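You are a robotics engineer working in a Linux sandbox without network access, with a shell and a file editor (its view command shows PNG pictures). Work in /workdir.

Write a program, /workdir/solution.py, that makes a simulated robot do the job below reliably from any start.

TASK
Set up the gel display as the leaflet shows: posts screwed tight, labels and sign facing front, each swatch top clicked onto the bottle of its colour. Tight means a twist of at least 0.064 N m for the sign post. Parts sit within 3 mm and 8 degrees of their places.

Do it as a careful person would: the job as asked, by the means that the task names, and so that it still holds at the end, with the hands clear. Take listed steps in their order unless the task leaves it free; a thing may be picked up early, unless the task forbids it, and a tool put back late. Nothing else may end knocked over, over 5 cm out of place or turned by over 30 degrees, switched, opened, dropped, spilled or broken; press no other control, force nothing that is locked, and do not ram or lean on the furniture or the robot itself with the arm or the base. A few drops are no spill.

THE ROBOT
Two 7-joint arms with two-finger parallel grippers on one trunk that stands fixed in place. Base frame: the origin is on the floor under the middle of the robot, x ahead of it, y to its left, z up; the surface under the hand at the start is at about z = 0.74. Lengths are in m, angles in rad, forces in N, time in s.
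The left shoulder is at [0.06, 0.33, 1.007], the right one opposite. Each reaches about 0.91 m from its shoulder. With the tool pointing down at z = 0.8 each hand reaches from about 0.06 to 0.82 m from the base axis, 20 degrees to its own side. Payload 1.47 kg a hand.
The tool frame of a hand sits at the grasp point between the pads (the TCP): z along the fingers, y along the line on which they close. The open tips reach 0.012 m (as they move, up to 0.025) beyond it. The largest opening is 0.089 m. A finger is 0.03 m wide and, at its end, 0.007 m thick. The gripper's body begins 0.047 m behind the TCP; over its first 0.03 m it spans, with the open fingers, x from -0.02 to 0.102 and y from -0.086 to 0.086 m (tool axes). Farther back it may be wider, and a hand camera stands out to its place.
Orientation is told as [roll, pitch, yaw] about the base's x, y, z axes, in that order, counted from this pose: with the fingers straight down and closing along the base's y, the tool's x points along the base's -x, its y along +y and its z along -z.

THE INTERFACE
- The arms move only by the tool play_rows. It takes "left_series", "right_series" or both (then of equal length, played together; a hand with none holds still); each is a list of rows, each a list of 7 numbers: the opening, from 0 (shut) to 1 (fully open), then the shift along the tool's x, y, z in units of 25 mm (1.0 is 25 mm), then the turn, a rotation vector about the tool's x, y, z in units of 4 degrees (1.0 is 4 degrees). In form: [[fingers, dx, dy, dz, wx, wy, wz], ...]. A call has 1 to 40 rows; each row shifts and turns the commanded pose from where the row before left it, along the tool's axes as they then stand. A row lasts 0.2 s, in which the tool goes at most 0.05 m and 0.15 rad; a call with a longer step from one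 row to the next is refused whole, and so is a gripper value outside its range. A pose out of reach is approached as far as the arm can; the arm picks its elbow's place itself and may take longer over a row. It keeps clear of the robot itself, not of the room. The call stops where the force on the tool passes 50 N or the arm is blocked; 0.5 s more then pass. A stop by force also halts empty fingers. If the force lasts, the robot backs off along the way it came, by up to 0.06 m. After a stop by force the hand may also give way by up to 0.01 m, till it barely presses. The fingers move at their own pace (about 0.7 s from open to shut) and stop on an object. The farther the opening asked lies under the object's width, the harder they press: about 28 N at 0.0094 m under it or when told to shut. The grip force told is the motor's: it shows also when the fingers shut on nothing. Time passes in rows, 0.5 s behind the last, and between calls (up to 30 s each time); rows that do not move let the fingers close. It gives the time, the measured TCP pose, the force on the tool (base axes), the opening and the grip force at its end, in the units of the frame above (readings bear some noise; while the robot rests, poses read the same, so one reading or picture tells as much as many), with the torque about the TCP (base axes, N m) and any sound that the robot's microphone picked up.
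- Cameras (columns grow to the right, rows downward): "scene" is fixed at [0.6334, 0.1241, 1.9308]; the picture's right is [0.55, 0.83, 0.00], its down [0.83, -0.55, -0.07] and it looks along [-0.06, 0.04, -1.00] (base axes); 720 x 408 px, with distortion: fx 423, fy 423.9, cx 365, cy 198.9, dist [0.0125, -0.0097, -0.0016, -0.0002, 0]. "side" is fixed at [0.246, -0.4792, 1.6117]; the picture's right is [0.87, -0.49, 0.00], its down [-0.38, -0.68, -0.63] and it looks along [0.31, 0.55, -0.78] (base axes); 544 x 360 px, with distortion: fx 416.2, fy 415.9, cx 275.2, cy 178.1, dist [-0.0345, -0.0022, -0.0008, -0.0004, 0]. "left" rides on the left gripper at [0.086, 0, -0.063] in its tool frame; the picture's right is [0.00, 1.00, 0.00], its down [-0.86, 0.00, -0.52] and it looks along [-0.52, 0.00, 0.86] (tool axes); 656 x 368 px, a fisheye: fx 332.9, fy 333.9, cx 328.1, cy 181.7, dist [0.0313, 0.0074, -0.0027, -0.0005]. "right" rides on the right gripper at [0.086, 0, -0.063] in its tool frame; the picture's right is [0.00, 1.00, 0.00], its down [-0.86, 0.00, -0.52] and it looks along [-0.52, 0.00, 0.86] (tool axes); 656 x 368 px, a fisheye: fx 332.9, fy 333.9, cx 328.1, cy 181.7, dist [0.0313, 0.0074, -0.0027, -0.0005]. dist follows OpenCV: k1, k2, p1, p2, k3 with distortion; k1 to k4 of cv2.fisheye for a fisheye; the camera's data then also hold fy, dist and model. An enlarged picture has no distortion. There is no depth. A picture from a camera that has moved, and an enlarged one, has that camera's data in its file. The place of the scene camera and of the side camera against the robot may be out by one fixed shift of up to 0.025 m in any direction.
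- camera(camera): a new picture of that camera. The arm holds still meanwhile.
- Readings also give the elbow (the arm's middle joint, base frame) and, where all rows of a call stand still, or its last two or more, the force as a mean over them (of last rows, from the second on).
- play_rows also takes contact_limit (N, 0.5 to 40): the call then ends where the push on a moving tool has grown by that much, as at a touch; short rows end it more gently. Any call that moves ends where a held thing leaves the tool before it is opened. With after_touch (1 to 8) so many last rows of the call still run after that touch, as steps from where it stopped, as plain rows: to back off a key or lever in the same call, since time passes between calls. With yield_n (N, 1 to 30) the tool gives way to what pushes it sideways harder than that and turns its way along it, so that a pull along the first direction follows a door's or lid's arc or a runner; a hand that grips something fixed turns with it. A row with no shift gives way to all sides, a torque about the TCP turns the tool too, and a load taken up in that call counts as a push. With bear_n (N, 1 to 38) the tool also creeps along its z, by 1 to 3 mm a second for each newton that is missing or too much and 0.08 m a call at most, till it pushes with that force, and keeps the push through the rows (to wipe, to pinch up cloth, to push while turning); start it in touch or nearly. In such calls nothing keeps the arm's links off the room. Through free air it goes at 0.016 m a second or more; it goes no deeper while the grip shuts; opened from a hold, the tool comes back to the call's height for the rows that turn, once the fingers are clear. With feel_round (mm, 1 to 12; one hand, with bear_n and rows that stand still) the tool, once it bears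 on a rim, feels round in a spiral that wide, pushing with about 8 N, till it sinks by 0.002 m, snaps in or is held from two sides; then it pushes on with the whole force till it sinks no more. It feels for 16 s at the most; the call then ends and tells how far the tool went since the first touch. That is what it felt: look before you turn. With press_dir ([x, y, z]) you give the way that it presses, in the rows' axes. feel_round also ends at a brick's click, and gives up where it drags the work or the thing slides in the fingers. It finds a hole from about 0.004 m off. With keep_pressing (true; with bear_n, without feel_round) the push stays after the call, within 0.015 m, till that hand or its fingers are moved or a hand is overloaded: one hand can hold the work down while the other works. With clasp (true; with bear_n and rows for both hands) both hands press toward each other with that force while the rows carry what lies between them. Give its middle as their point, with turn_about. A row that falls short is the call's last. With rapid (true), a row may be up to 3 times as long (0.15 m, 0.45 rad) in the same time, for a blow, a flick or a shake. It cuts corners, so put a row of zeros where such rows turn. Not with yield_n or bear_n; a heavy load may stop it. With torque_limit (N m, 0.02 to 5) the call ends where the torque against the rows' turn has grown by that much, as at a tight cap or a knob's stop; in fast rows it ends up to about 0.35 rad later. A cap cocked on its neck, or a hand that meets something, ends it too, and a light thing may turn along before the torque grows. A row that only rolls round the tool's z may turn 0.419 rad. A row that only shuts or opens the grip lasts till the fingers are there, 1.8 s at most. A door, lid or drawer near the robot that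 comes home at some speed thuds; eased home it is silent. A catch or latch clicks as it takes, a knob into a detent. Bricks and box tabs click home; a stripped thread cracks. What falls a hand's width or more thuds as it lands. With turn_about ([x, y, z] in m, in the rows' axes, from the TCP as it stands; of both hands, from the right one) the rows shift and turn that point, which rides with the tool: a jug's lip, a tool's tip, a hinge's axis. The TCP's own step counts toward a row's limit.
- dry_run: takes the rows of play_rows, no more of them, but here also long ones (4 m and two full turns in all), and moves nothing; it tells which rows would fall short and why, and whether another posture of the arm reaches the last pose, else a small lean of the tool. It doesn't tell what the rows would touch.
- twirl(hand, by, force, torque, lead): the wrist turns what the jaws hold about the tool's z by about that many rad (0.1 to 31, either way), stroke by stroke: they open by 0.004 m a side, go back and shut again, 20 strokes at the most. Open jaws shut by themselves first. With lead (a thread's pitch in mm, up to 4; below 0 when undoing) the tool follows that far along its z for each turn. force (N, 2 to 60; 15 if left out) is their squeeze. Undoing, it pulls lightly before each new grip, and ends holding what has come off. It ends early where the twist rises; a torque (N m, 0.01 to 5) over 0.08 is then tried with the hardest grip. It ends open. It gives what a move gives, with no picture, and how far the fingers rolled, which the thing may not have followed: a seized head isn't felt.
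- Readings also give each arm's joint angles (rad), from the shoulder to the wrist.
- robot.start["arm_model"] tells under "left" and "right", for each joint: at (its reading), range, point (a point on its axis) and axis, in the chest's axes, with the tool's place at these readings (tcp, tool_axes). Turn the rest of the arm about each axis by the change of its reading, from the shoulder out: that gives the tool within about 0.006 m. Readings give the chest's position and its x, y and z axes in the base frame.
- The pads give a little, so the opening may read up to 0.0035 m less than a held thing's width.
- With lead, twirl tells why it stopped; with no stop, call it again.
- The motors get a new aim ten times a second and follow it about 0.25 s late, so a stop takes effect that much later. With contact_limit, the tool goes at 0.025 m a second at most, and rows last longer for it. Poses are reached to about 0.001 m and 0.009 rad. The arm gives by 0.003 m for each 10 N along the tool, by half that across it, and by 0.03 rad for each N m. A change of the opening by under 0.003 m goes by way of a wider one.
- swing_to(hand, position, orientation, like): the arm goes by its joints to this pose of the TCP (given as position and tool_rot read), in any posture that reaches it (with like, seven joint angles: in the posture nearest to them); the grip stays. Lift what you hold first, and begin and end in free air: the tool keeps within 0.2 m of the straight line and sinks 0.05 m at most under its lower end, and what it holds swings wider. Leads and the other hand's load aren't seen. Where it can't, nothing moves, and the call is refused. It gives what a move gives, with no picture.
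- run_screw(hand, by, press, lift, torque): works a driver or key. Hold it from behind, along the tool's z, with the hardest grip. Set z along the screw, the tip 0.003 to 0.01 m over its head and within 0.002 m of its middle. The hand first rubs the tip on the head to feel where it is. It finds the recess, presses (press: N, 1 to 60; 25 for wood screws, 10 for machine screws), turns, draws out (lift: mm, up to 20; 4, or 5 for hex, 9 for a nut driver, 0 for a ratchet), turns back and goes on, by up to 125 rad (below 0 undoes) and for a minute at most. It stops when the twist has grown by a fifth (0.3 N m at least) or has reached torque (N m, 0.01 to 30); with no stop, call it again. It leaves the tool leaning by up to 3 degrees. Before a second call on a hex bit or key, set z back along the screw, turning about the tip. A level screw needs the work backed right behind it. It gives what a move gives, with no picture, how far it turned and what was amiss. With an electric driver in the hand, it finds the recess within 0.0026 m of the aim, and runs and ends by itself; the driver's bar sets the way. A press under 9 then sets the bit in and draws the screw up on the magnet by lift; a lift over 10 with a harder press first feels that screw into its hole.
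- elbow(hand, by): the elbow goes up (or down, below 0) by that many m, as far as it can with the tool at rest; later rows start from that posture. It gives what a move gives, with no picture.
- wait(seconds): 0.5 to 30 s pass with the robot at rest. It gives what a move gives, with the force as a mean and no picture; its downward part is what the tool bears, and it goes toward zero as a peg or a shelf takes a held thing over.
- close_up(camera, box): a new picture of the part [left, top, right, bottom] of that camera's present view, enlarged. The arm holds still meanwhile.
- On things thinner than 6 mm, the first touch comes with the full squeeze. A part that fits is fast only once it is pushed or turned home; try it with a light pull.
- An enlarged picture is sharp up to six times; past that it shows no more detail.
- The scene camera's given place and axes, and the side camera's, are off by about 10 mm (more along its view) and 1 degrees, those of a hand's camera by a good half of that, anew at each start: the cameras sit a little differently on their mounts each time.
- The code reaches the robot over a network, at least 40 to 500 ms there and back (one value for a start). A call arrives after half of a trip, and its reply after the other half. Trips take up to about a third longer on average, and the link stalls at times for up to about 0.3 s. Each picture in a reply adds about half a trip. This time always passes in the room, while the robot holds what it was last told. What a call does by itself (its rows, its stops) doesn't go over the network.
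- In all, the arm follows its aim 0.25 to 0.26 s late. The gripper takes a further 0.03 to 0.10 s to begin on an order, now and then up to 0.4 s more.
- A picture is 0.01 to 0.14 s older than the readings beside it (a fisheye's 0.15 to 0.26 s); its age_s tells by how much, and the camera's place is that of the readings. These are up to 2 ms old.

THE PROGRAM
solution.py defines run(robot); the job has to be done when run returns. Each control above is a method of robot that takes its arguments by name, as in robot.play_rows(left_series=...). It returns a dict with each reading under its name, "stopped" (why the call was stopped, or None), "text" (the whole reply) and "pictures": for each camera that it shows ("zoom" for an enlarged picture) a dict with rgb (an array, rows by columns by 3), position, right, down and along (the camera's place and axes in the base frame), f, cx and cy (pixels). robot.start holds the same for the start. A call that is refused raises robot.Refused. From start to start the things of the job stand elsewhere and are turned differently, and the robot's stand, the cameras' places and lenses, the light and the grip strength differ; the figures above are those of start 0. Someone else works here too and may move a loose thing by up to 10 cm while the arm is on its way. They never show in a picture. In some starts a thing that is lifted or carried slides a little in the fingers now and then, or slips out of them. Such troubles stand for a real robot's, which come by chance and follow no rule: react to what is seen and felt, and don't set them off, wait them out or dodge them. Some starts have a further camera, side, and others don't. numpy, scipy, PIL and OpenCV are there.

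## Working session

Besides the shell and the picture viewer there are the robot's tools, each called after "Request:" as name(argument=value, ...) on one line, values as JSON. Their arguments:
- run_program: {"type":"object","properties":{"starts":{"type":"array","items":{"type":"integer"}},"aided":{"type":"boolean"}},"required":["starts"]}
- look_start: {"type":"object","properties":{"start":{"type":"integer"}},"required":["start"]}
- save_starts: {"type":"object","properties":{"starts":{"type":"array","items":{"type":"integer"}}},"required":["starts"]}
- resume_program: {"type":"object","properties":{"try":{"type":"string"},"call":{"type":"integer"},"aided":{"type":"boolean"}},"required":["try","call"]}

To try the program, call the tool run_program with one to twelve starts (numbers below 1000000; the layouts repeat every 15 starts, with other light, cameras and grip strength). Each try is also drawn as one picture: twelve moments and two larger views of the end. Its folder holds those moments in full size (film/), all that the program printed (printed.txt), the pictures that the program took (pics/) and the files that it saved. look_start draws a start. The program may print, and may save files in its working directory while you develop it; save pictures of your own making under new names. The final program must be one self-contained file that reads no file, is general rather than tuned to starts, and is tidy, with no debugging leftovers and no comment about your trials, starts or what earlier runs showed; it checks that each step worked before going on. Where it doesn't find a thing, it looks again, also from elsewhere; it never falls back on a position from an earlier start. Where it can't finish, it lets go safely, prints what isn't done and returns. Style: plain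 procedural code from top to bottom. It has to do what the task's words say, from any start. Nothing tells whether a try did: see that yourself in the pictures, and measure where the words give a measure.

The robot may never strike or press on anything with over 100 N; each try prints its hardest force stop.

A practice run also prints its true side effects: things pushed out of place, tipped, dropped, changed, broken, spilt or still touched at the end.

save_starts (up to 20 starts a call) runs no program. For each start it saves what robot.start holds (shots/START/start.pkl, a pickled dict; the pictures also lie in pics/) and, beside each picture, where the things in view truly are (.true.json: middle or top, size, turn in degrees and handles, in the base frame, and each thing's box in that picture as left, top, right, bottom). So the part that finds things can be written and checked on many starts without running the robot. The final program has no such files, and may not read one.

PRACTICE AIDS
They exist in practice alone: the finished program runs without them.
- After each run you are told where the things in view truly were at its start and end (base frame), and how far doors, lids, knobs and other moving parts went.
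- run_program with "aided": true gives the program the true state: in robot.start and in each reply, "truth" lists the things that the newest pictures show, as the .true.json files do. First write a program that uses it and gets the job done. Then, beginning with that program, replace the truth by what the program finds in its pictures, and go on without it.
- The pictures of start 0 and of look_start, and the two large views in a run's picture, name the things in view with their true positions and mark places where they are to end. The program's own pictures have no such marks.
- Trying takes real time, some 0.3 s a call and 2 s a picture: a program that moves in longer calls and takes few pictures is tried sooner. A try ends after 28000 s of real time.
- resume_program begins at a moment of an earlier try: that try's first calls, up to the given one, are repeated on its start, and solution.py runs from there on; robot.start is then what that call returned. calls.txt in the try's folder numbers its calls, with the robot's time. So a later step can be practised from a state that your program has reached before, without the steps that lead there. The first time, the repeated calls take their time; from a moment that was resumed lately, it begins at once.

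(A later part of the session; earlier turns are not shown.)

View /workdir/pics/m.png

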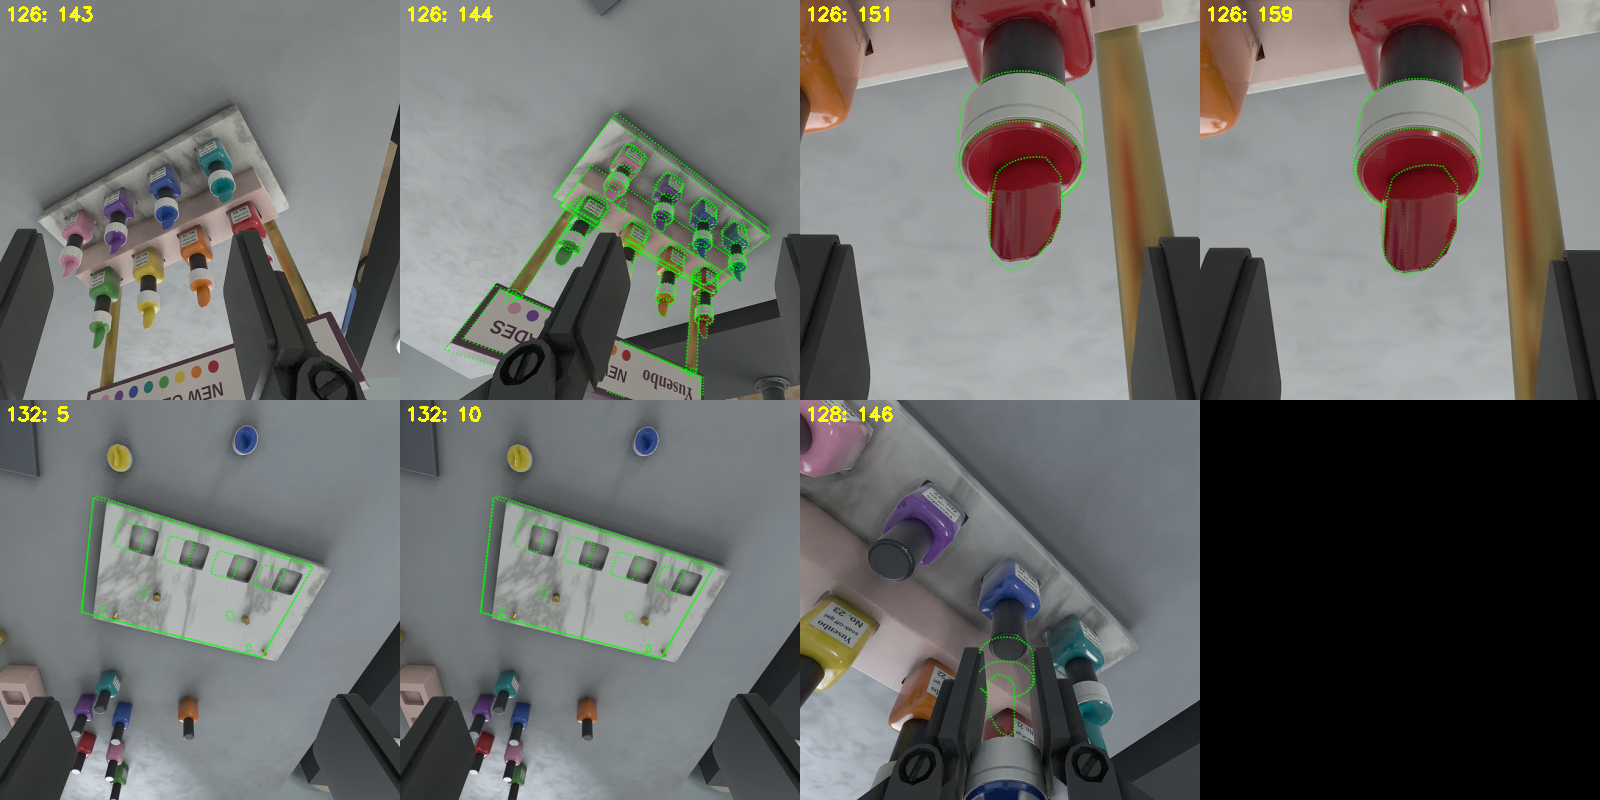

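```bash
cd /workdir; ls; wc -l s?_*.py; cat build.sh; cat ed.py
```

```text
ba.py
base.py
build.sh
dbg.py
debug.txt
dev.py
dv.sh
e1.py
e10.py
e11.py
e12.py
e13.py
e14.py
e2.py
e3.py
e4.py
e5.py
e6.py
e7.py
e8.py
e9.py
ed.py
fallen.pkl
fallen2.pkl
grid.py
layouts.pkl
maps.py
meas.py
mock.py
mont.py
old
p1.py
p2.py
p3.py
p4.py
p5.py
p6.py
p7.py
p8.py
pics
pr.sh
pv.py
runs
s1_geom.py
s2_vision.py
s3_motion.py
s4_find.py
s5_job.py
shares.py
shots
solution.py
start0
t1.py
t10.py
t11.py
t12.py
t13.py
t14.py
t15.py
t16.py
t17.py
t18.py
t19.py
t2.py
t20.py
t21.py
t22.py
t23.py
t24.py
t25.py
t26.py
t27.py
t28.py
t29.py
t3.py
t30.py
t31.pkl
t31.py
t32.py
t33.py
t34.pkl
t34.py
t35.py
t36.py
t37.py
t38.py
t39.py
t4.py
t40.py
t41.py
t42.py
t43.py
t44.py
t45.py
t46.py
t47.py
t5.py
t6.py
t7.py
t8.py
t9.py
x1.py
  232 s1_geom.py
  243 s2_vision.py
  326 s3_motion.py
  485 s4_find.py
  671 s5_job.py
 1957 total
#!/bin/bash
cd /workdir; cat s1_geom.py s2_vision.py s3_motion.py s4_find.py s5_job.py "$@" > solution.py; python3 -m pyflakes solution.py 2>/dev/null; python3 -c "import solution"
def rep(f,*pairs):
    s=open('/workdir/'+f).read()
    for a,b in zip(pairs[::2],pairs[1::2]):
        assert s.count(a)==1,(f,s.count(a),a)
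        s=s.replace(a,b)
    open('/workdir/'+f,'w').write(s)
```

```bash
cd /workdir; cat s1_geom.py; cat s2_vision.py
```

```text
"""Sets up the gel display: posts, riser, back bottles and tops, front bottles and tops, sign.

Lengths are in m and angles in rad. A pose is a 4 x 4 matrix in the base frame. A part's own
frame has its origin in the middle of its foot, z up and its front toward -y.
"""
import functools
import itertools

import cv2
import numpy as np
from scipy.optimize import linear_sum_assignment
from scipy.spatial import ConvexHull
from scipy.spatial.transform import Rotation

MM = 0.001
UP = np.array([0.0, 0.0, 1.0])
TABLE_Z = 0.74
HALF_TURN = np.diag([-1.0, -1.0, 1.0, 1.0])

# ---------------------------------------------------------------- poses


def pose(position=(0, 0, 0), turn=(0, 0, 0)):
    T = np.eye(4)
    T[:3, :3] = cv2.Rodrigues(np.array(turn, float))[0]
    T[:3, 3] = position
    return T


def standing(x, y, yaw=0.0, z=TABLE_Z):
    return pose((x, y, z), (0, 0, yaw))


def spun(angle):
    return pose(turn=(0, 0, angle))


def inv(T):
    return np.linalg.inv(T)


def apply(T, points):
    return np.asarray(points, float) @ T[:3, :3].T + T[:3, 3]


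def shifted(T, by):
    return pose(by) @ T


def swivelled(T, angle):
    """A pose turned about the upright through its origin."""
    return pose(T[:3, 3], (0, 0, angle)) @ pose(-T[:3, 3]) @ T


def turn_of(T):
    return Rotation.from_matrix(T[:3, :3]).as_rotvec()


def yaw_of(T):
    return np.arctan2(T[1, 0], T[0, 0])


def lean_of(T):
    return np.arccos(np.clip(T[2, 2], -1, 1))


def apart(A, B):
    """The distance and the angle between two poses."""
    return norm(A[:3, 3] - B[:3, 3]), norm(turn_of(inv(A) @ B))


def leans(T):
    return lean_of(T) > 0.15


def norm(v):
    return np.linalg.norm(v, axis=-1)


def unit(v):
    return v / norm(v)[..., None]


def wrap(angle):
    return (angle + np.pi) % (2 * np.pi) - np.pi


# ---------------------------------------------------------------- shapes (given in mm)


def oblong(a, b, z):
    """A level rectangle with half sides a and b."""
    return np.array([[a, b, z], [-a, b, z], [-a, -b, z], [a, -b, z]]) * MM


def ring(r, z, at=(0, 0), power=2):
    """A level circle or, with a higher power, a rounded square."""
    way = np.exp(1j * np.arange(32) * np.pi / 16)
    way *= r * (abs(way.real) ** power + abs(way.imag) ** power) ** (-1 / power)
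    return np.c_[way.real + at[0], way.imag + at[1], np.full(32, z)] * MM


def panel(x0, x1, z0, z1, y):
    """An upright rectangle that faces the front."""
    return np.array([[x0, y, z0], [x1, y, z0], [x1, y, z1], [x0, y, z1]]) * MM


def nail():
    """A swatch nail: a shell bent round an upright axis, with its bulge toward the front."""
    levels = ((0.63, 13.4), (0.97, 17), (1.0, 25), (0.82, 30), (0.58, 33.5), (0.27, 36.4))
    return np.array([(r * np.sin(t), 6.7 - r * np.cos(t), z)
                     for half, z in levels for t in np.linspace(-half, half, 7) for r in (7.3, 8.5)]) * MM


def solid(paint, *rings):
    """A convex body round these points."""
    hull = ConvexHull(np.vstack(rings))
    corners = hull.points[hull.vertices]
    middle = (corners.max(0) + corners.min(0)) / 2
    return {'paint': paint, 'corners': corners, 'planes': np.unique(hull.equations.round(6), axis=0),
            'middle': middle, 'radius': norm(corners - middle).max()}


def rod(paint, r, z0, z1, at=(0, 0)):
    return solid(paint, ring(r, z0, at), ring(r, z1, at))


def block(paint, x, y, z):
    return solid(paint, np.array(list(itertools.product(x, y, z))) * MM)


def placed(solids, T):
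    """The solids, carried to a pose."""
    return [dict(body, corners=apply(T, body['corners']), planes=body['planes'] @ inv(T), middle=apply(T, body['middle']))
            for body in solids]


def gap(these, those, enough=0.03):
    """At least how far apart two sets of solids are; below zero where they overlap."""
    least = enough
    for a, b in itertools.product(these, those):
        apart = a['middle'] - b['middle']
        if apart @ apart < (a['radius'] + b['radius'] + max(least, 0)) ** 2:
            least = min(least, max((p['corners'] @ q['planes'][:, :3].T + q['planes'][:, 3]).min(0).max()
                                   for p, q in ((a, b), (b, a))))
    return least


def mark(paint, outline):
    """A flat outline on a face, counter-clockwise as seen from outside."""
    normal = np.cross(outline, np.roll(outline, -1, 0)).sum(0)
    return {'paint': paint, 'outline': outline, 'normal': unit(normal)}


SLOTS_X = (-93, -31, 31, 93)
FRONT_Y, BACK_Y = -46, 18
PEGS = ((-62, BACK_Y), (62, BACK_Y))
STUDS = ((-110.2, 61.2), (110.2, 61.2))

# 'own' stands for the colour of a bottle or top.
SHAPES = {
    'leaflet': {
        'solids': [solid('cream', panel(-210, 210, 0, 1, 0), panel(-210, 210, 0, 262, 151.5))],
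        'marks': []},
    'holder': {
        'solids': [block('slate', (-135, 135), (-45, 45), (0, 10))],
        'marks': []},
    'plinth': {
        'solids': [block('cream', (-140, 140), (-76, 76), (1, 21.8))]
        + [rod('brass', 4.6, 22, 33.5, at) for at in PEGS] + [rod('brass', 2.8, 22, 33, at) for at in STUDS],
        'marks': [mark('cream', oblong(140, 76, 21.8))]
        + [mark('shade', ring(15.6, 22, (x, FRONT_Y), 10)) for x in SLOTS_X]},
    'riser': {
        'solids': [block('rose', (-125, 125), (-24, 24), (1, 41.8))],
        'marks': [mark('rose', oblong(125, 23.9, 41.8))] + [mark('rose', ring(15.6, 42, (x, 0), 10)) for x in SLOTS_X]},
    'bottle': {
        'solids': [solid('own', *(ring(r, z, power=4.85) for r, z in
                                  ((13.8, 0), (15, 3), (15, 33.5), (14.2, 37.1), (12.5, 38.9)))),
                   solid('black', ring(8.87, 40.3), ring(8.87, 70.8), ring(7.8, 72))],
        'marks': [mark('white', panel(-10, 10, 13.3, 31.7, -15.4))]},
    'top': {
        'solids': [rod('collar', 12, 0.3, 12.8), solid('own', nail())],
        'marks': [mark('own', ring(11.4, 13.4)), mark('collar', ring(12, 0.2)[::-1]), mark('shade', ring(9.2, 0.1)[::-1])]},
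    'post': {
        'solids': [solid('brass', ring(6.8, 13.5), ring(6.8, 149.6), ring(6.4, 150.2)),
                   solid('shine', ring(6.4, 0), ring(6.9, 0.6), ring(6.9, 12.6)),
                   solid('shine', ring(2.85, 150.2), ring(2.85, 157.4), ring(1.8, 158.9))],
        'marks': [mark('shine', ring(6.8, 150.1))]},
    'sign': {
        'solids': [block('plum', (-127.9, 127.9), (-6.7, 6.7), (3, 54.6))],
        'marks': [mark('white', panel(-122.6, 122.6, 4.5, 50.4, -7.2))]},
}

SMALL = ('bottle', 'top', 'post')


def middle_of(kind, T):
    return apply(T, SHAPES[kind]['solids'][0]['middle'])


def foot_of(kind, T):
    """The point under a part's middle that is level with its lowest corner."""
    return np.r_[middle_of(kind, T)[:2], min(apply(T, body['corners'])[:, 2].min() for body in SHAPES[kind]['solids'])]


def resting(kind, T):
    """A part's pose, moved so that it rests on the origin."""
    return shifted(T, -foot_of(kind, T))


# Ranges of hue (degrees), saturation and brightness, with the table's grey counted as 1.
PAINTS = {
    'red': ((-11, 8), (0.42, 1), (0.25, 9)),
    'orange': ((9, 31), (0.45, 1), (0.55, 9)),
    'yellow': ((42, 62), (0.42, 1), (0.7, 9)),
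    'green': ((85, 140), (0.25, 1), (0.25, 9)),
    'teal': ((165, 200), (0.3, 1), (0.25, 9)),
    'blue': ((210, 245), (0.33, 1), (0.25, 9)),
    'purple': ((255, 295), (0.28, 1), (0.25, 9)),
    'pink': ((-38, -11), (0.2, 0.6), (0.75, 9)),
    'brass': ((27, 48), (0.19, 0.75), (0.3, 1.3)),
    'shine': ((27, 48), (0.19, 0.75), (0.3, 9)),
    'rose': ((-3, 27), (0.12, 0.38), (0.7, 9)),
    'plum': ((-55, -8), (0.18, 0.7), (0.2, 0.9)),
    'slate': ((-60, 300), (0, 0.3), (0.25, 0.67)),
    'black': ((-60, 300), (0, 0.5), (0, 0.5)),
    'cream': ((10, 75), (0.025, 0.2), (1.2, 9)),
    'collar': ((-60, 300), (0, 0.2), (1.2, 9)),
    'shade': ((-60, 300), (0, 1), (0, 1.2)),
    'grey': ((-60, 300), (0, 0.15), (0.6, 9)),
    'white': ((-60, 300), (0, 0.25), (0.7, 9)),
}

# ---------------------------------------------------------------- measuring in pictures


def camera_pose(picture):
    U, _, V = np.linalg.svd(np.c_[picture['right'], picture['down'], picture['along']])
    T = pose(picture['position'])
    T[:3, :3] = U @ V
    return T


def pixels(view, points):
    """Where points, given in the camera's frame, lie in an enlarged picture."""
    return points[..., :2] / np.maximum(points[..., 2:], 0.005) * view['f'] + view['centre']


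def project(view, points):
    return pixels(view, apply(inv(view['pose']), points))


def inside(view, uv, margin=2):
    size = np.array(view['rgb'].shape[1::-1])
    return ((uv > margin) & (uv < size - 1 - margin)).all(-1)


def sample(image, uv):
    flat = uv.reshape(-1, 2).astype(np.float32)
    grid = np.resize(flat, (-(-len(flat) // 512), 512, 2))
    values = cv2.remap(image, grid, None, cv2.INTER_LINEAR, borderMode=cv2.BORDER_REPLICATE)
    return values.reshape(-1, *image.shape[2:])[:len(flat)].reshape(*uv.shape[:-1], *image.shape[2:])


def hidden(eye, points, solids, grow=0.0):
    """Which points lie behind or in one of the solids."""
    out = np.zeros(len(points), bool)
    rays = points - eye
    ways = unit(rays)
    for body in solids:
        middle = body['middle'] - eye
        near = middle @ middle - (ways @ middle) ** 2 < (body['radius'] + max(grow, 0)) ** 2
        if near.any():
            height = body['planes'][:, :3] @ eye + body['planes'][:, 3] - grow
            rate = rays[near] @ body['planes'][:, :3].T + 1e-12
            enter = np.where(rate < 0, -height / rate, 0).max(1)
            leave = np.where(rate > 0, -height / rate, 1).min(1)
            out[near] |= np.maximum(enter, 0) < np.minimum(leave, 1)
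    return out


def edges(shape, view, T, screens):
    """Points along the visible edges of a shape whose pose in the camera's frame is T.

    Gives the points in the shape's frame, the outward normals in the picture and the paints.
    """
    loops = []
    for body in shape['solids']:
        corners = body['corners']
        if apply(T, corners)[:, 2].min() > 0.005:
            order = cv2.convexHull(pixels(view, apply(T, corners)).astype(np.float32), returnPoints=False)
            loops.append((corners[order[:, 0]], body['paint']))
    for flat in shape['marks']:
        seen = apply(T, flat['outline'])
        if unit(seen.mean(0)) @ T[:3, :3] @ flat['normal'] < -0.15 and seen[:, 2].min() > 0.005:
            loops.append((flat['outline'], 'white' if flat['paint'] == 'cream' else flat['paint']))
    points, normals, paints = [np.zeros((0, 3))], [np.zeros((0, 2))], []
    for loop, paint in loops:
        loop = np.vstack([loop, loop[:1]])
        uv = pixels(view, apply(T, loop))
        side = np.diff(uv, axis=0)
        way = np.r_[0, np.cumsum(norm(side))]
        at = np.linspace(0, way[-1], int(np.clip(way[-1] / 5, 8, 400)), endpoint=False) + 0.5
        sense = np.sign((uv[:-1, 0] * side[:, 1] - uv[:-1, 1] * side[:, 0]).sum())
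        along = side[np.searchsorted(way, at).clip(1, len(side)) - 1]
        points.append(np.stack([np.interp(at, way, c) for c in loop.T], 1))
        normals.append(unit(along[:, ::-1] + 1e-9) * [sense, -sense])
        paints += [paint] * len(at)
    points, normals, paints = np.vstack(points), np.vstack(normals), np.array(paints)
    seen = apply(T, points)
    keep = inside(view, pixels(view, seen), 4)
    keep &= ~hidden(inv(T)[:3, 3], points, shape['solids'], -0.3 * MM)
    keep &= ~hidden(view['pose'][:3, 3], apply(view['pose'], seen), screens, 0.3 * MM)
    return points[keep], normals[keep], paints[keep]


def edge_strengths(view, uv, normals, paints, step):
    """For each edge point, how strong an edge lies at each of 33 steps along its normal."""
    image = cv2.GaussianBlur(view['rgb'], (0, 0), max(0.7, 0.6 * step))
    across = np.arange(-17, 18)[None, :, None] * step * normals[:, None]
    along = normals[:, None, ::-1] * [1, -1]
    colour = np.mean([sample(image, uv[:, None] + across + k * along) for k in (-1.7, 0, 1.7)], 0)
    drop = colour[:, :-2] - colour[:, 2:]
    chroma = colour.max(2) - colour.min(2)
    light = colour.min(2)
    strength = np.select([(paints == paint)[:, None] for paint in ('brass', 'white', 'black')],
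                         [chroma[:, :-2] - chroma[:, 2:], light[:, :-2] - light[:, 2:], -drop.min(2)], norm(drop) / 1.7)
    return np.maximum(strength, 0) / (colour[:, 1:-1].max(2) + 0.08) / min(step, 1.5)


def align(shape, views, place, spread, reach, screens=()):
    """Finds the numbers p that lay a shape's edges on those of the pictures.

    place(p, view) is the shape's pose in that view's camera frame, spread is how far each
    number may lie from zero, and reach is how far the edges are looked for at first.
    Gives p and the share of the visible edges that were found.
    """
    spread = np.array(spread, float)
    p, steps, share = np.zeros(len(spread)), np.arange(-16, 17), 0.0
    for width in list(np.geomspace(reach, 0.8 * MM, 2 + int(np.log2(reach / MM)))) + [0.8 * MM]:
        slopes, strengths = [], []
        for view in views:
            T = place(p, view)
            points, normals, paints = edges(shape, view, T, list(screens) + view['screens'])
            if len(points) < 12:
                continue
            uv = pixels(view, apply(T, points))
            step = max(0.4, width * view['f'] / np.median(apply(T, points)[:, 2]) / 12)
            moves = [pixels(view, apply(place(p + d, view), points)) - uv for d in np.eye(len(p)) * 1e-5]
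            slopes.append(np.stack([(move * normals).sum(1) for move in moves], 1) / 1e-5 / step)
            strengths.append(edge_strengths(view, uv, normals, paints, step))
        if not slopes:
            return p, 0.0
        slope, strength = np.vstack(slopes), np.vstack(strengths) ** 2
        change = np.zeros(len(p))
        for blur in np.geomspace(8, 2.5, 10):
            weight = strength * np.exp(-0.5 * ((steps - (slope @ change)[:, None]) / blur) ** 2)
            total = weight.sum(1) + 1e-12
            trust = total / (total + 0.02) / blur ** 2
            stiffness = slope.T @ (slope * trust[:, None]) + np.diag(spread ** -2)
            change = np.linalg.solve(stiffness, slope.T @ (trust * (weight @ steps) / total) - p / spread ** 2)
        p = p + change
        close = np.abs(steps - (slope @ change)[:, None]) < 5
        share = np.mean((strength * close).max(1) > np.maximum(0.04 ** 2, 0.3 * strength.max(1)))
    return p, share


def refine(kind, views, T, shift, spin, reach, screens=(), rise=0.0, tip=0.0):
    """Refines a part's pose, which may be off by about this level shift, spin about the upright, rise and tip."""
    spread = np.array((shift, shift, rise, tip, tip, spin))
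    free, middle = np.flatnonzero(spread), middle_of(kind, T)

    def moved(p):
        by, turn = np.bincount(free, p, 6).reshape(2, 3)
        return pose(middle + by, turn) @ shifted(T, -middle)

    p, share = align(SHAPES[kind], views, lambda p, view: inv(view['pose']) @ moved(p), spread[free], reach, screens)
    return moved(p), share


def chart(views, centre, half, cell):
    """What one camera's pictures show, redrawn as if it looked straight down; a pixel is a cell at the centre's height."""
    eye = views[0]['pose'][:3, 3]
    count = int(half / cell)
    steps = np.arange(-count, count + 1) * cell
    points = centre + np.stack([*np.meshgrid(steps, -steps), np.zeros((len(steps), len(steps)))], -1)
    rgb, known = np.zeros(points.shape, np.float32), np.zeros(points.shape[:2], bool)
    for view in views:
        uv = project(view, points)
        seen = inside(view, uv)
        blur = 0.35 * cell * view['f'] / norm(centre - eye)
        rgb[seen] = sample(cv2.GaussianBlur(view['rgb'], (0, 0), blur), uv)[seen]
        known |= seen
    return dict(views[0], rgb=rgb, f=(eye - centre)[2] / cell, pose=pose(eye, (np.pi, 0, 0)),
                centre=count + (eye - centre)[:2] * (1, -1) / cell), known & rgb.any(2)


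def fill(image, view, points, value):
    """Paints the outline of some points into an image that belongs to a view."""
    if apply(inv(view['pose']), points)[:, 2].min() > 0.005:
        outline = cv2.convexHull(np.round(16 * project(view, points)).clip(-1e6, 1e6).astype(np.int32))
        cv2.fillConvexPoly(image, outline, value, shift=4)


def painted(rgb, paint):
    """Which pixels have this paint, in a picture balanced on the table's grey."""
    hsv = cv2.cvtColor(rgb.astype(np.float32), cv2.COLOR_RGB2HSV)
    hsv[..., 0] = (hsv[..., 0] + 60) % 360 - 60
    low, high = np.array(PAINTS[paint]).T
    return ((hsv >= low) & (hsv <= high)).all(-1)


def slender(mask, kind, cell):
    """A mask of paint without the stretches that are too broad for a small part."""
    if kind not in SMALL:
        return mask
    size = int(3 * np.ptp(SHAPES[kind]['solids'][0]['corners'][:, 0]) / cell)
    broad = cv2.blur(np.float32(mask), (size, size)) > 0.65
    return mask & (cv2.dilate(np.uint8(broad), np.ones((size, size))) == 0)


def matches(views, kind, colour, poses, reach, screens=()):
    """Shifts each of these poses, by up to reach, to where it best covers the part's paints.

    Gives each pose, the area in view that it explains less that which it doesn't, and the share of this in the whole.
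    """
    shape = SHAPES[kind]
    cell = MM if kind in SMALL else 3 * MM
    flat, known = chart(views, middle_of(kind, poses[0]), reach + 2.5 * shape['solids'][0]['radius'] + 0.04, cell)
    covered = np.zeros(known.shape, np.uint8)
    for screen in list(screens) + flat['screens']:
        fill(covered, flat, screen['corners'], 1)
    known &= cv2.dilate(covered, np.ones((3, 3))) == 0
    paints = list(dict.fromkeys(piece['paint'] for piece in shape['solids'] + shape['marks']))
    masks = []
    for paint in paints:
        mask = painted(flat['rgb'] / flat['grey'], colour if paint == 'own' else paint)
        if paint in ('own', 'brass', 'shine'):
            mask = slender(mask, kind, cell)
        masks.append(np.float32(known * np.where(mask, *{'collar': (0.4, 0), 'shade': (0, 0)}.get(paint, (1, -1)))))
    foreign = masks[paints.index('own') if 'own' in paints else 0] > 0
    span, fits = int(reach / cell), []
    for T in poses:
        drawn = np.zeros(known.shape, np.uint8)
        for piece in sorted(shape['solids'], key=lambda piece: -norm(apply(T, piece['middle']) - flat['pose'][:3, 3])):
            fill(drawn, flat, apply(T, piece['corners']), 1 + paints.index(piece['paint']))
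        for piece in shape['marks']:
            if (flat['pose'][:3, 3] - apply(T, piece['outline'][0])) @ T[:3, :3] @ piece['normal'] > 0:
                fill(drawn, flat, apply(T, piece['outline']), 1 + paints.index(piece['paint']))
        inner = drawn[span:-span, span:-span]
        border = cv2.dilate(np.uint8(inner > 0), np.ones((7, 7)))
        x, y, w, h = cv2.boundingRect(border)
        if not w:
            fits.append((T, -np.inf, -1.0))
            continue
        inner, border = inner[y:y + h, x:x + w], border[y:y + h, x:x + w] & (inner[y:y + h, x:x + w] == 0)
        window = np.s_[y:y + h + 2 * span, x:x + w + 2 * span]
        score = -cv2.matchTemplate(np.float32(foreign[window]), np.float32(border), cv2.TM_CCORR)
        for k, mask in enumerate(masks):
            score += cv2.matchTemplate(mask[window], np.float32(inner == k + 1), cv2.TM_CCORR)
        _, area, _, (u, v) = cv2.minMaxLoc(score)
        shift = np.array([u - span, span - v, 0]) * cell
        fits.append((shifted(T, shift), area / flat['f'] ** 2, area / np.count_nonzero(inner)))
    return fits


def best(fits):
    """Out of fits, each a pose and its merit, the best."""
    return max(fits, key=lambda fit: fit[1])


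def crossing(eyes, points):
    """The place nearest to the rays from these eyes through these points."""
    across = [np.eye(3) * 1.001 - np.outer(way, way) for way in unit(np.subtract(points, eyes))]
    return np.linalg.solve(sum(across), sum(A @ point for A, point in zip(across, points)))
```

```bash
cd /workdir; cat s3_motion.py
```

```text
# ---------------------------------------------------------------- the robot

HANDS = ('left', 'right')
SIDE = {'left': 1, 'right': -1}
SHOULDER = {hand: np.array([0.06, 0.33 * SIDE[hand], 1.007]) for hand in HANDS}
DOWN = np.diag([-1.0, 1.0, -1.0])
MOUNT = pose((0.086, 0, -0.063), (0, -0.542, 0)) @ pose(turn=(0, 0, np.pi / 2))
FULL_OPENING = 0.0885
FULL_STRETCH = 0.632
FULL_ROLL = 2.7
SLIDE = {'post': 0.036, 'riser': 0.026, 'bottle': 0.024, 'top': 0.011, 'sign': 0.023}    # how far a load may slide and stay held

ARMS = {}     # hand: its pose, opening, camera error and load
PARTS = {}    # name: pose of each thing that stands somewhere


class Setback(Exception):
    """A step did not go as it should."""


def kind_of(name):
    return name.split()[-1]


@functools.cache
def gripper(width):
    """The solids of a hand in its tool frame, for an opening in whole mm; the first two are its camera."""
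    half = width / 2
    tip = np.interp(width, (22, 44, 66, 89), (25, 23, 19, 12))
    apex_y, apex_z = np.interp(width, (0, 22, 89), (52, 62, 86)), np.interp(width, (0, 22, 89), (-40, -45, -70))
    solids = [block(None, (72, 111), (-15, 15), (-102, -56)), block(None, (30, 95), (-15, 15), (-135, -95)),
              solid(None, oblong(25, 52, -45), oblong(38, 52, -152)), rod(None, 46, -300, -152),
              block(None, (-58, -25), (-20, 20), (-122, -78))]
    for s in (-1, 1):
        link = ((half, tip - 43), (half + 18, tip - 38), (apex_y, apex_z), (apex_y - 5, apex_z - 15), (30, -100))
        solids += [block(None, (-15.5, 15.5), (s * half, s * (half + 7)), (tip - 43, tip)),
                   block(None, (-9, 9), (s * half, s * (half + 14)), (tip - 55, tip - 10)),
                   solid(None, np.array([(x, s * y, z) for x in (-9, 9) for y, z in link]) * MM)]
    return solids


WRIST, FOREARM = [rod(None, 47, -65, 65)], [rod(None, 43, 0, 250)]


def pointing(origin, way):
    """A pose whose z points along a way that is not upright."""
    return pose(origin, unit(np.cross(UP, way)) * np.arccos(unit(way)[2]))


def hand_solids(hand, T, width, load=None):
    """The solids of a hand at the pose T, with its wrist, its forearm and its load."""
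    way = outward(hand, T[:3, 3], T[:3, 2])[0]
    wrist = T[:3, 3] - 0.247 * T[:3, 2] - 0.076 * way
    solids = (placed(gripper(int(round(width / MM))), T) + placed(WRIST, pointing(wrist, np.cross(T[:3, 2], way)))
              + placed(FOREARM, pointing(wrist, SHOULDER[hand] + 0.15 * UP - wrist)))
    return solids + placed(SHAPES[kind_of(load['name'])]['solids'], T @ load['pose']) if load else solids


def solids_of(name):
    return placed(SHAPES[kind_of(name)]['solids'], PARTS[name])


def box_of(name, T=None):
    """The corners of the box round a thing, where it is or at another pose."""
    corners = np.vstack([body['corners'] for body in SHAPES[kind_of(name)]['solids']])
    return apply(PARTS[name] if T is None else T, list(itertools.product(*zip(corners.min(0), corners.max(0)))))


def surroundings(*but):
    """The solids of all that stands on the table, but for the named things."""
    return [body for name in PARTS if name not in but for body in solids_of(name)]


def obstacles(hand, *but):
    other = ARMS[other_hand(hand)]
    return surroundings(*but) + hand_solids(other_hand(hand), other['pose'], other['width'], other['load'])


def other_hand(hand):
    return HANDS[hand == 'left']


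def lowest(solids):
    return min(body['corners'][:, 2].min() for body in solids)


def outward(hand, position, axis):
    """The way across the tool's axis that leads from the shoulder, and how far the arm is stretched."""
    wrist = position - 0.247 * axis - SHOULDER[hand]
    across = wrist - (wrist @ axis) * axis
    return unit(across), np.hypot(norm(across) - 0.076, wrist @ axis)


def roll_of(hand, T):
    """The last joint's angle, as the turn of the tool's x away from the outward way."""
    way = outward(hand, T[:3, 3], T[:3, 2])[0]
    return np.arctan2(-way @ T[:3, 1], way @ T[:3, 0])


def tool_pose(hand, position, axis, roll):
    axis = unit(np.array(axis, float))
    way = outward(hand, np.array(position, float), axis)[0]
    T = pose(position)
    T[:3, :3] = np.c_[way, np.cross(axis, way), axis]
    return T @ pose(turn=(0, 0, roll))


def reachable(hand, T):
    wrist = T[:3, 3] - 0.247 * T[:3, 2]
    return (outward(hand, T[:3, 3], T[:3, 2])[1] < FULL_STRETCH and abs(roll_of(hand, T)) < FULL_ROLL
            and wrist[0] > 0.18 and norm((wrist - SHOULDER[hand])[:2]) > 0.24 and abs(wrist[1]) < 0.72)


def note(reply):
    for hand in HANDS:
        T = pose(reply[hand + '_position'])
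        T[:3, :3] = Rotation.from_euler('xyz', reply[hand + '_tool_rot']).as_matrix() @ DOWN
        ARMS[hand].update(pose=T @ ARMS[hand]['drift'], width=reply[hand + '_width'], joints=reply[hand + '_joint angles'])
    return reply


def rows_between(A, B, step, turn=0.13):
    """Rows of play_rows, without the opening, that lead straight from one pose to another."""
    spin, shift = turn_of(inv(A) @ B), B[:3, 3] - A[:3, 3]
    count = max(1, int(np.ceil(max(norm(shift) / step, norm(spin) / turn))))
    return [np.r_[shift @ (A @ pose(turn=spin * k / count))[:3, :3] / 0.025, spin / np.radians(4)] / count
            for k in range(count)]


def still(count):
    return [np.zeros(6)] * count


def play(robot, hand, rows, **options):
    rows = [[ARMS[hand]['opening'], *map(float, row)] for row in rows]
    for first in range(0, len(rows), 40):
        reply = note(robot.play_rows(**{hand + '_series': rows[first:first + 40]}, **options))
        if reply['stopped']:
            break
    return reply


def move(robot, hand, rows):
    """Plays rows through free air."""
    reply = play(robot, hand, rows + still(2))
    if reply['stopped']:
        raise Setback(f"the {hand} hand was stopped: {reply['stopped']}")
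    return reply


def line(robot, hand, goal, step=0.015):
    return move(robot, hand, rows_between(ARMS[hand]['pose'], goal, step, 0.07))


def open_to(robot, hand, width):
    ARMS[hand]['opening'] = float(min(1.0, width / FULL_OPENING))
    return play(robot, hand, still(3))


def leg(hand, A, B):
    """Poses from A to B that stay within reach and don't wind up the last joint."""
    ends = [np.r_[T[:3, 3], T[:3, 2], roll_of(hand, T)] for T in (A, B)]
    change = ends[1] - ends[0]
    sweep = abs(change[6]) + norm(change[3:6]) + 3 * norm(change[:2])
    poses = []
    for k in np.linspace(0, 1, 2 + int(max(norm(change[:3]) / 0.03, sweep / 0.13))):
        position, axis, roll = np.split(ends[0] + k * change, (3, 6))
        while outward(hand, position, unit(axis))[1] > FULL_STRETCH + 0.003:
            position = position + 0.003 * unit((SHOULDER[hand] - position) * (1, 1, 0))
        poses.append(tool_pose(hand, position, axis, roll[0]))
    return poses


def route(hand, goal):
    """The lowest way up, across and down to the goal on which hand and load keep clear."""
    arm = ARMS[hand]
    start, around = arm['pose'], obstacles(hand)

    def clear(poses, margin, floor):
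        for T in poses:
            solids = hand_solids(hand, T, arm['width'], arm['load'])
            if lowest(solids) < floor or gap(solids, around, margin) < margin:
                return False
        return True

    slack = min(2 * MM, gap(hand_solids(hand, start, arm['width'], arm['load']), around) - MM)
    far = norm((goal - start)[:2, 3]) > 0.03
    floor, slide = TABLE_Z + (0.085 if far else 0.01), SLIDE[kind_of(arm['load']['name'])] if far and arm['load'] else 0
    for berth, height in itertools.product((0.015, 0.005), np.arange(max(start[2, 3], goal[2, 3]), 1.25, 0.02)):
        up, down = (shifted(T, UP * (height - T[2, 3])) for T in (start, goal))
        rise, cross, sink = leg(hand, start, up), leg(hand, up, down), leg(hand, down, goal)
        slid = [shifted(T, -slide * UP) for T in cross if slide]
        if (clear(cross, berth, floor) and clear(slid, 2 * MM, TABLE_Z)
                and clear(rise[1:], slack, TABLE_Z) and clear(sink[:-1], 2 * MM, TABLE_Z)):
            return rise, cross, sink
    raise Setback(f'no free way for the {hand} hand')


def posture_for(hand, T):
    """Joint angles near those that reach a pose with the elbow up and the wrist unwound."""
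    way = T[:3, 3] - 0.247 * T[:3, 2] - SHOULDER[hand]
    return np.array([-SIDE[hand] * np.arctan2(way[1], way[0]), -0.4, 0, 2.1, 0, 1.4, -SIDE[hand] * roll_of(hand, T)])


def astray(hand):
    """How far the elbow has wandered sideways, told by the last joint."""
    return abs(ARMS[hand]['joints'][6] - posture_for(hand, ARMS[hand]['pose'])[6])


def travel(robot, hand, goal):
    """Takes the hand to a pose in free air, over whatever stands between."""
    if astray(hand) > 0.35:
        note(robot.elbow(hand=hand, by=0.3))
    rows, here = [], ARMS[hand]['pose']
    for poses, step in zip(route(hand, goal), (0.02, 0.04, 0.02)):
        for T in poses:
            if norm(T - here).max() > 1e-6:
                rows += rows_between(here, T, 0.012 if apart(T, goal)[0] < 0.02 else step, 0.145)
                here = T
        rows += still(1 if rows else 0)
    move(robot, hand, rows)
    shift, turn = apart(ARMS[hand]['pose'], goal)
    if shift > 0.012 or turn > 0.08:
        raise Setback(f'the {hand} hand did not get to its place')


def swing(robot, hand, goal):
    """Takes the empty hand to a pose by its joints."""
    angles = Rotation.from_matrix(goal[:3, :3] @ DOWN).as_euler('xyz')
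    note(robot.swing_to(hand=hand, position=goal[:3, 3].tolist(), orientation=angles.tolist(),
                        like=posture_for(hand, goal).tolist()))


def rest_pose(hand):
    return tool_pose(hand, (0.23, 0.56 * SIDE[hand], 1.02), -UP, 0.0)


def twisted(hand):
    return abs(ARMS[hand]['joints'][2]) > 0.8


def rest(robot, hand):
    """Takes the hand out of the way of the work and of the scene camera."""
    if apart(ARMS[hand]['pose'], rest_pose(hand))[0] > 0.02:
        travel(robot, hand, rest_pose(hand))
    if twisted(hand):
        swing(robot, hand, rest_pose(hand))


# ---------------------------------------------------------------- taking pictures


def raw_pixels(lens, points):
    """Where points, given in a camera's frame, lie in its plain picture."""
    K = np.array([[lens['f'], 0, lens['cx']], [0, lens.get('fy', lens['f']), lens['cy']], [0, 0, 1.0]])
    points = np.maximum(points, (-9, -9, 0.005))[:, None]
    model = cv2.fisheye if lens.get('model') == 'fisheye' else cv2
    return model.projectPoints(points, np.zeros(3), np.zeros(3), K, np.array(lens.get('dist', np.zeros(5)), float))[0][:, 0]


def close_up(robot, camera, box):
    picture = robot.close_up(camera=camera, box=[int(v) for v in box])['pictures']['zoom']
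    return {'rgb': picture['rgb'].astype(np.float32) / 255, 'f': picture['f'], 'screens': [],
            'centre': np.array([picture['cx'], picture['cy']]), 'given': camera_pose(picture)}


def look(robot, hand, points, border=0.01):
    """An enlarged picture of these points by a hand's camera, from where the hand is."""
    arm, lens = ARMS[hand], robot.start['pictures'][hand]
    seen = apply(inv(arm['pose'] @ MOUNT @ arm['error']), points)
    uv, size = raw_pixels(lens, seen), np.array(lens['rgb'].shape[1::-1])
    half = np.maximum(np.ptp(uv, axis=0) / 2 + border * lens['f'] / norm(seen).min(), 55)
    half = np.minimum(half, (0.36 * size[0], size[1] / 2))
    middle = np.clip((uv.min(0) + uv.max(0)) / 2, half, size - half)
    view = close_up(robot, hand, np.r_[middle - half, middle + half])
    tool = view['given'] @ inv(MOUNT)
    arm.update(pose=tool, drift=arm['drift'] @ inv(arm['pose']) @ tool)
    view['pose'] = view['given'] @ arm['error']
    other = ARMS[other_hand(hand)]
    view['screens'] = hand_solids(hand, arm['pose'], arm['width'])[2:] + hand_solids(other_hand(hand), other['pose'], other['width'])
    view['grey'] = arm['grey']
    return view


def viewpoint(hand, points, distance, slant, bearing=None, roll=None, but=()):
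    """A tool pose from which the hand's camera sees the points.

    It wants the camera at this distance and slant from the upright, and where given at this
    bearing from the points and with this roll of the last joint, and settles for the nearest.
    """
    arm, target = ARMS[hand], (points.min(0) + points.max(0)) / 2
    away = unit((target - SHOULDER[hand]) * (1, 1, 0))
    rolls = np.linspace(-2.6, 2.6, 21)
    options = list(itertools.product((0, 0.25, 0.5, 0.75), rolls))
    turns = np.array([tool_pose(hand, target, np.sin(tilt) * away - np.cos(tilt) * UP, r) for tilt, r in options])
    tilts, rolled = np.array(options).T
    own_cost = 2 * tilts + (0.12 * abs(rolled - roll_of(hand, arm['pose'])) if roll is None else 1.5 * abs(rolled - roll))
    candidates = []
    for b, more, far in itertools.product(np.arange(24) * np.pi / 12, (0, 0.25), (1, 1.4)):
        b += bearing or 0
        ray = np.array([np.sin(slant + more) * np.cos(b), np.sin(slant + more) * np.sin(b), np.cos(slant + more)])
        eye = target + far * distance * ray
        seen = -ray @ (turns @ MOUNT)[:, :3, :3]
        cost = own_cost + 2 * np.arccos(seen[:, 2]) + 3 * more + 2 * (far - 1)
        cost += 0 if bearing is None else 2 * abs(wrap(b - bearing))
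        fits = (abs(seen[:, 0]) < 0.7 * seen[:, 2]) & (abs(seen[:, 1]) < 0.4 * seen[:, 2])
        candidates += [(cost[k], k, eye) for k in np.flatnonzero(fits)]
    around, screens, most, found = obstacles(hand), surroundings(*but), 0, None
    for _, k, eye in sorted(candidates, key=lambda c: c[0]):
        T = shifted(turns[k], eye - (turns[k] @ MOUNT)[:3, 3])
        if not reachable(hand, T):
            continue
        solids = hand_solids(hand, T, arm['width'])
        if lowest(solids) < TABLE_Z + 0.04 or gap(solids, around) < 0.02:
            continue
        seen = apply(inv(T @ MOUNT), points)
        framed = (abs(seen[:, :2]) < seen[:, 2:] * (1.1, 0.56)).all(1)
        share = np.mean(framed & ~hidden(eye, points, solids[2:] + screens, -MM))
        if share > 0.85:
            return T
        if share > most + 0.05:
            most, found = share, T
    if found is None:
        raise Setback(f'no place to look from for the {hand} hand')
    return found
```

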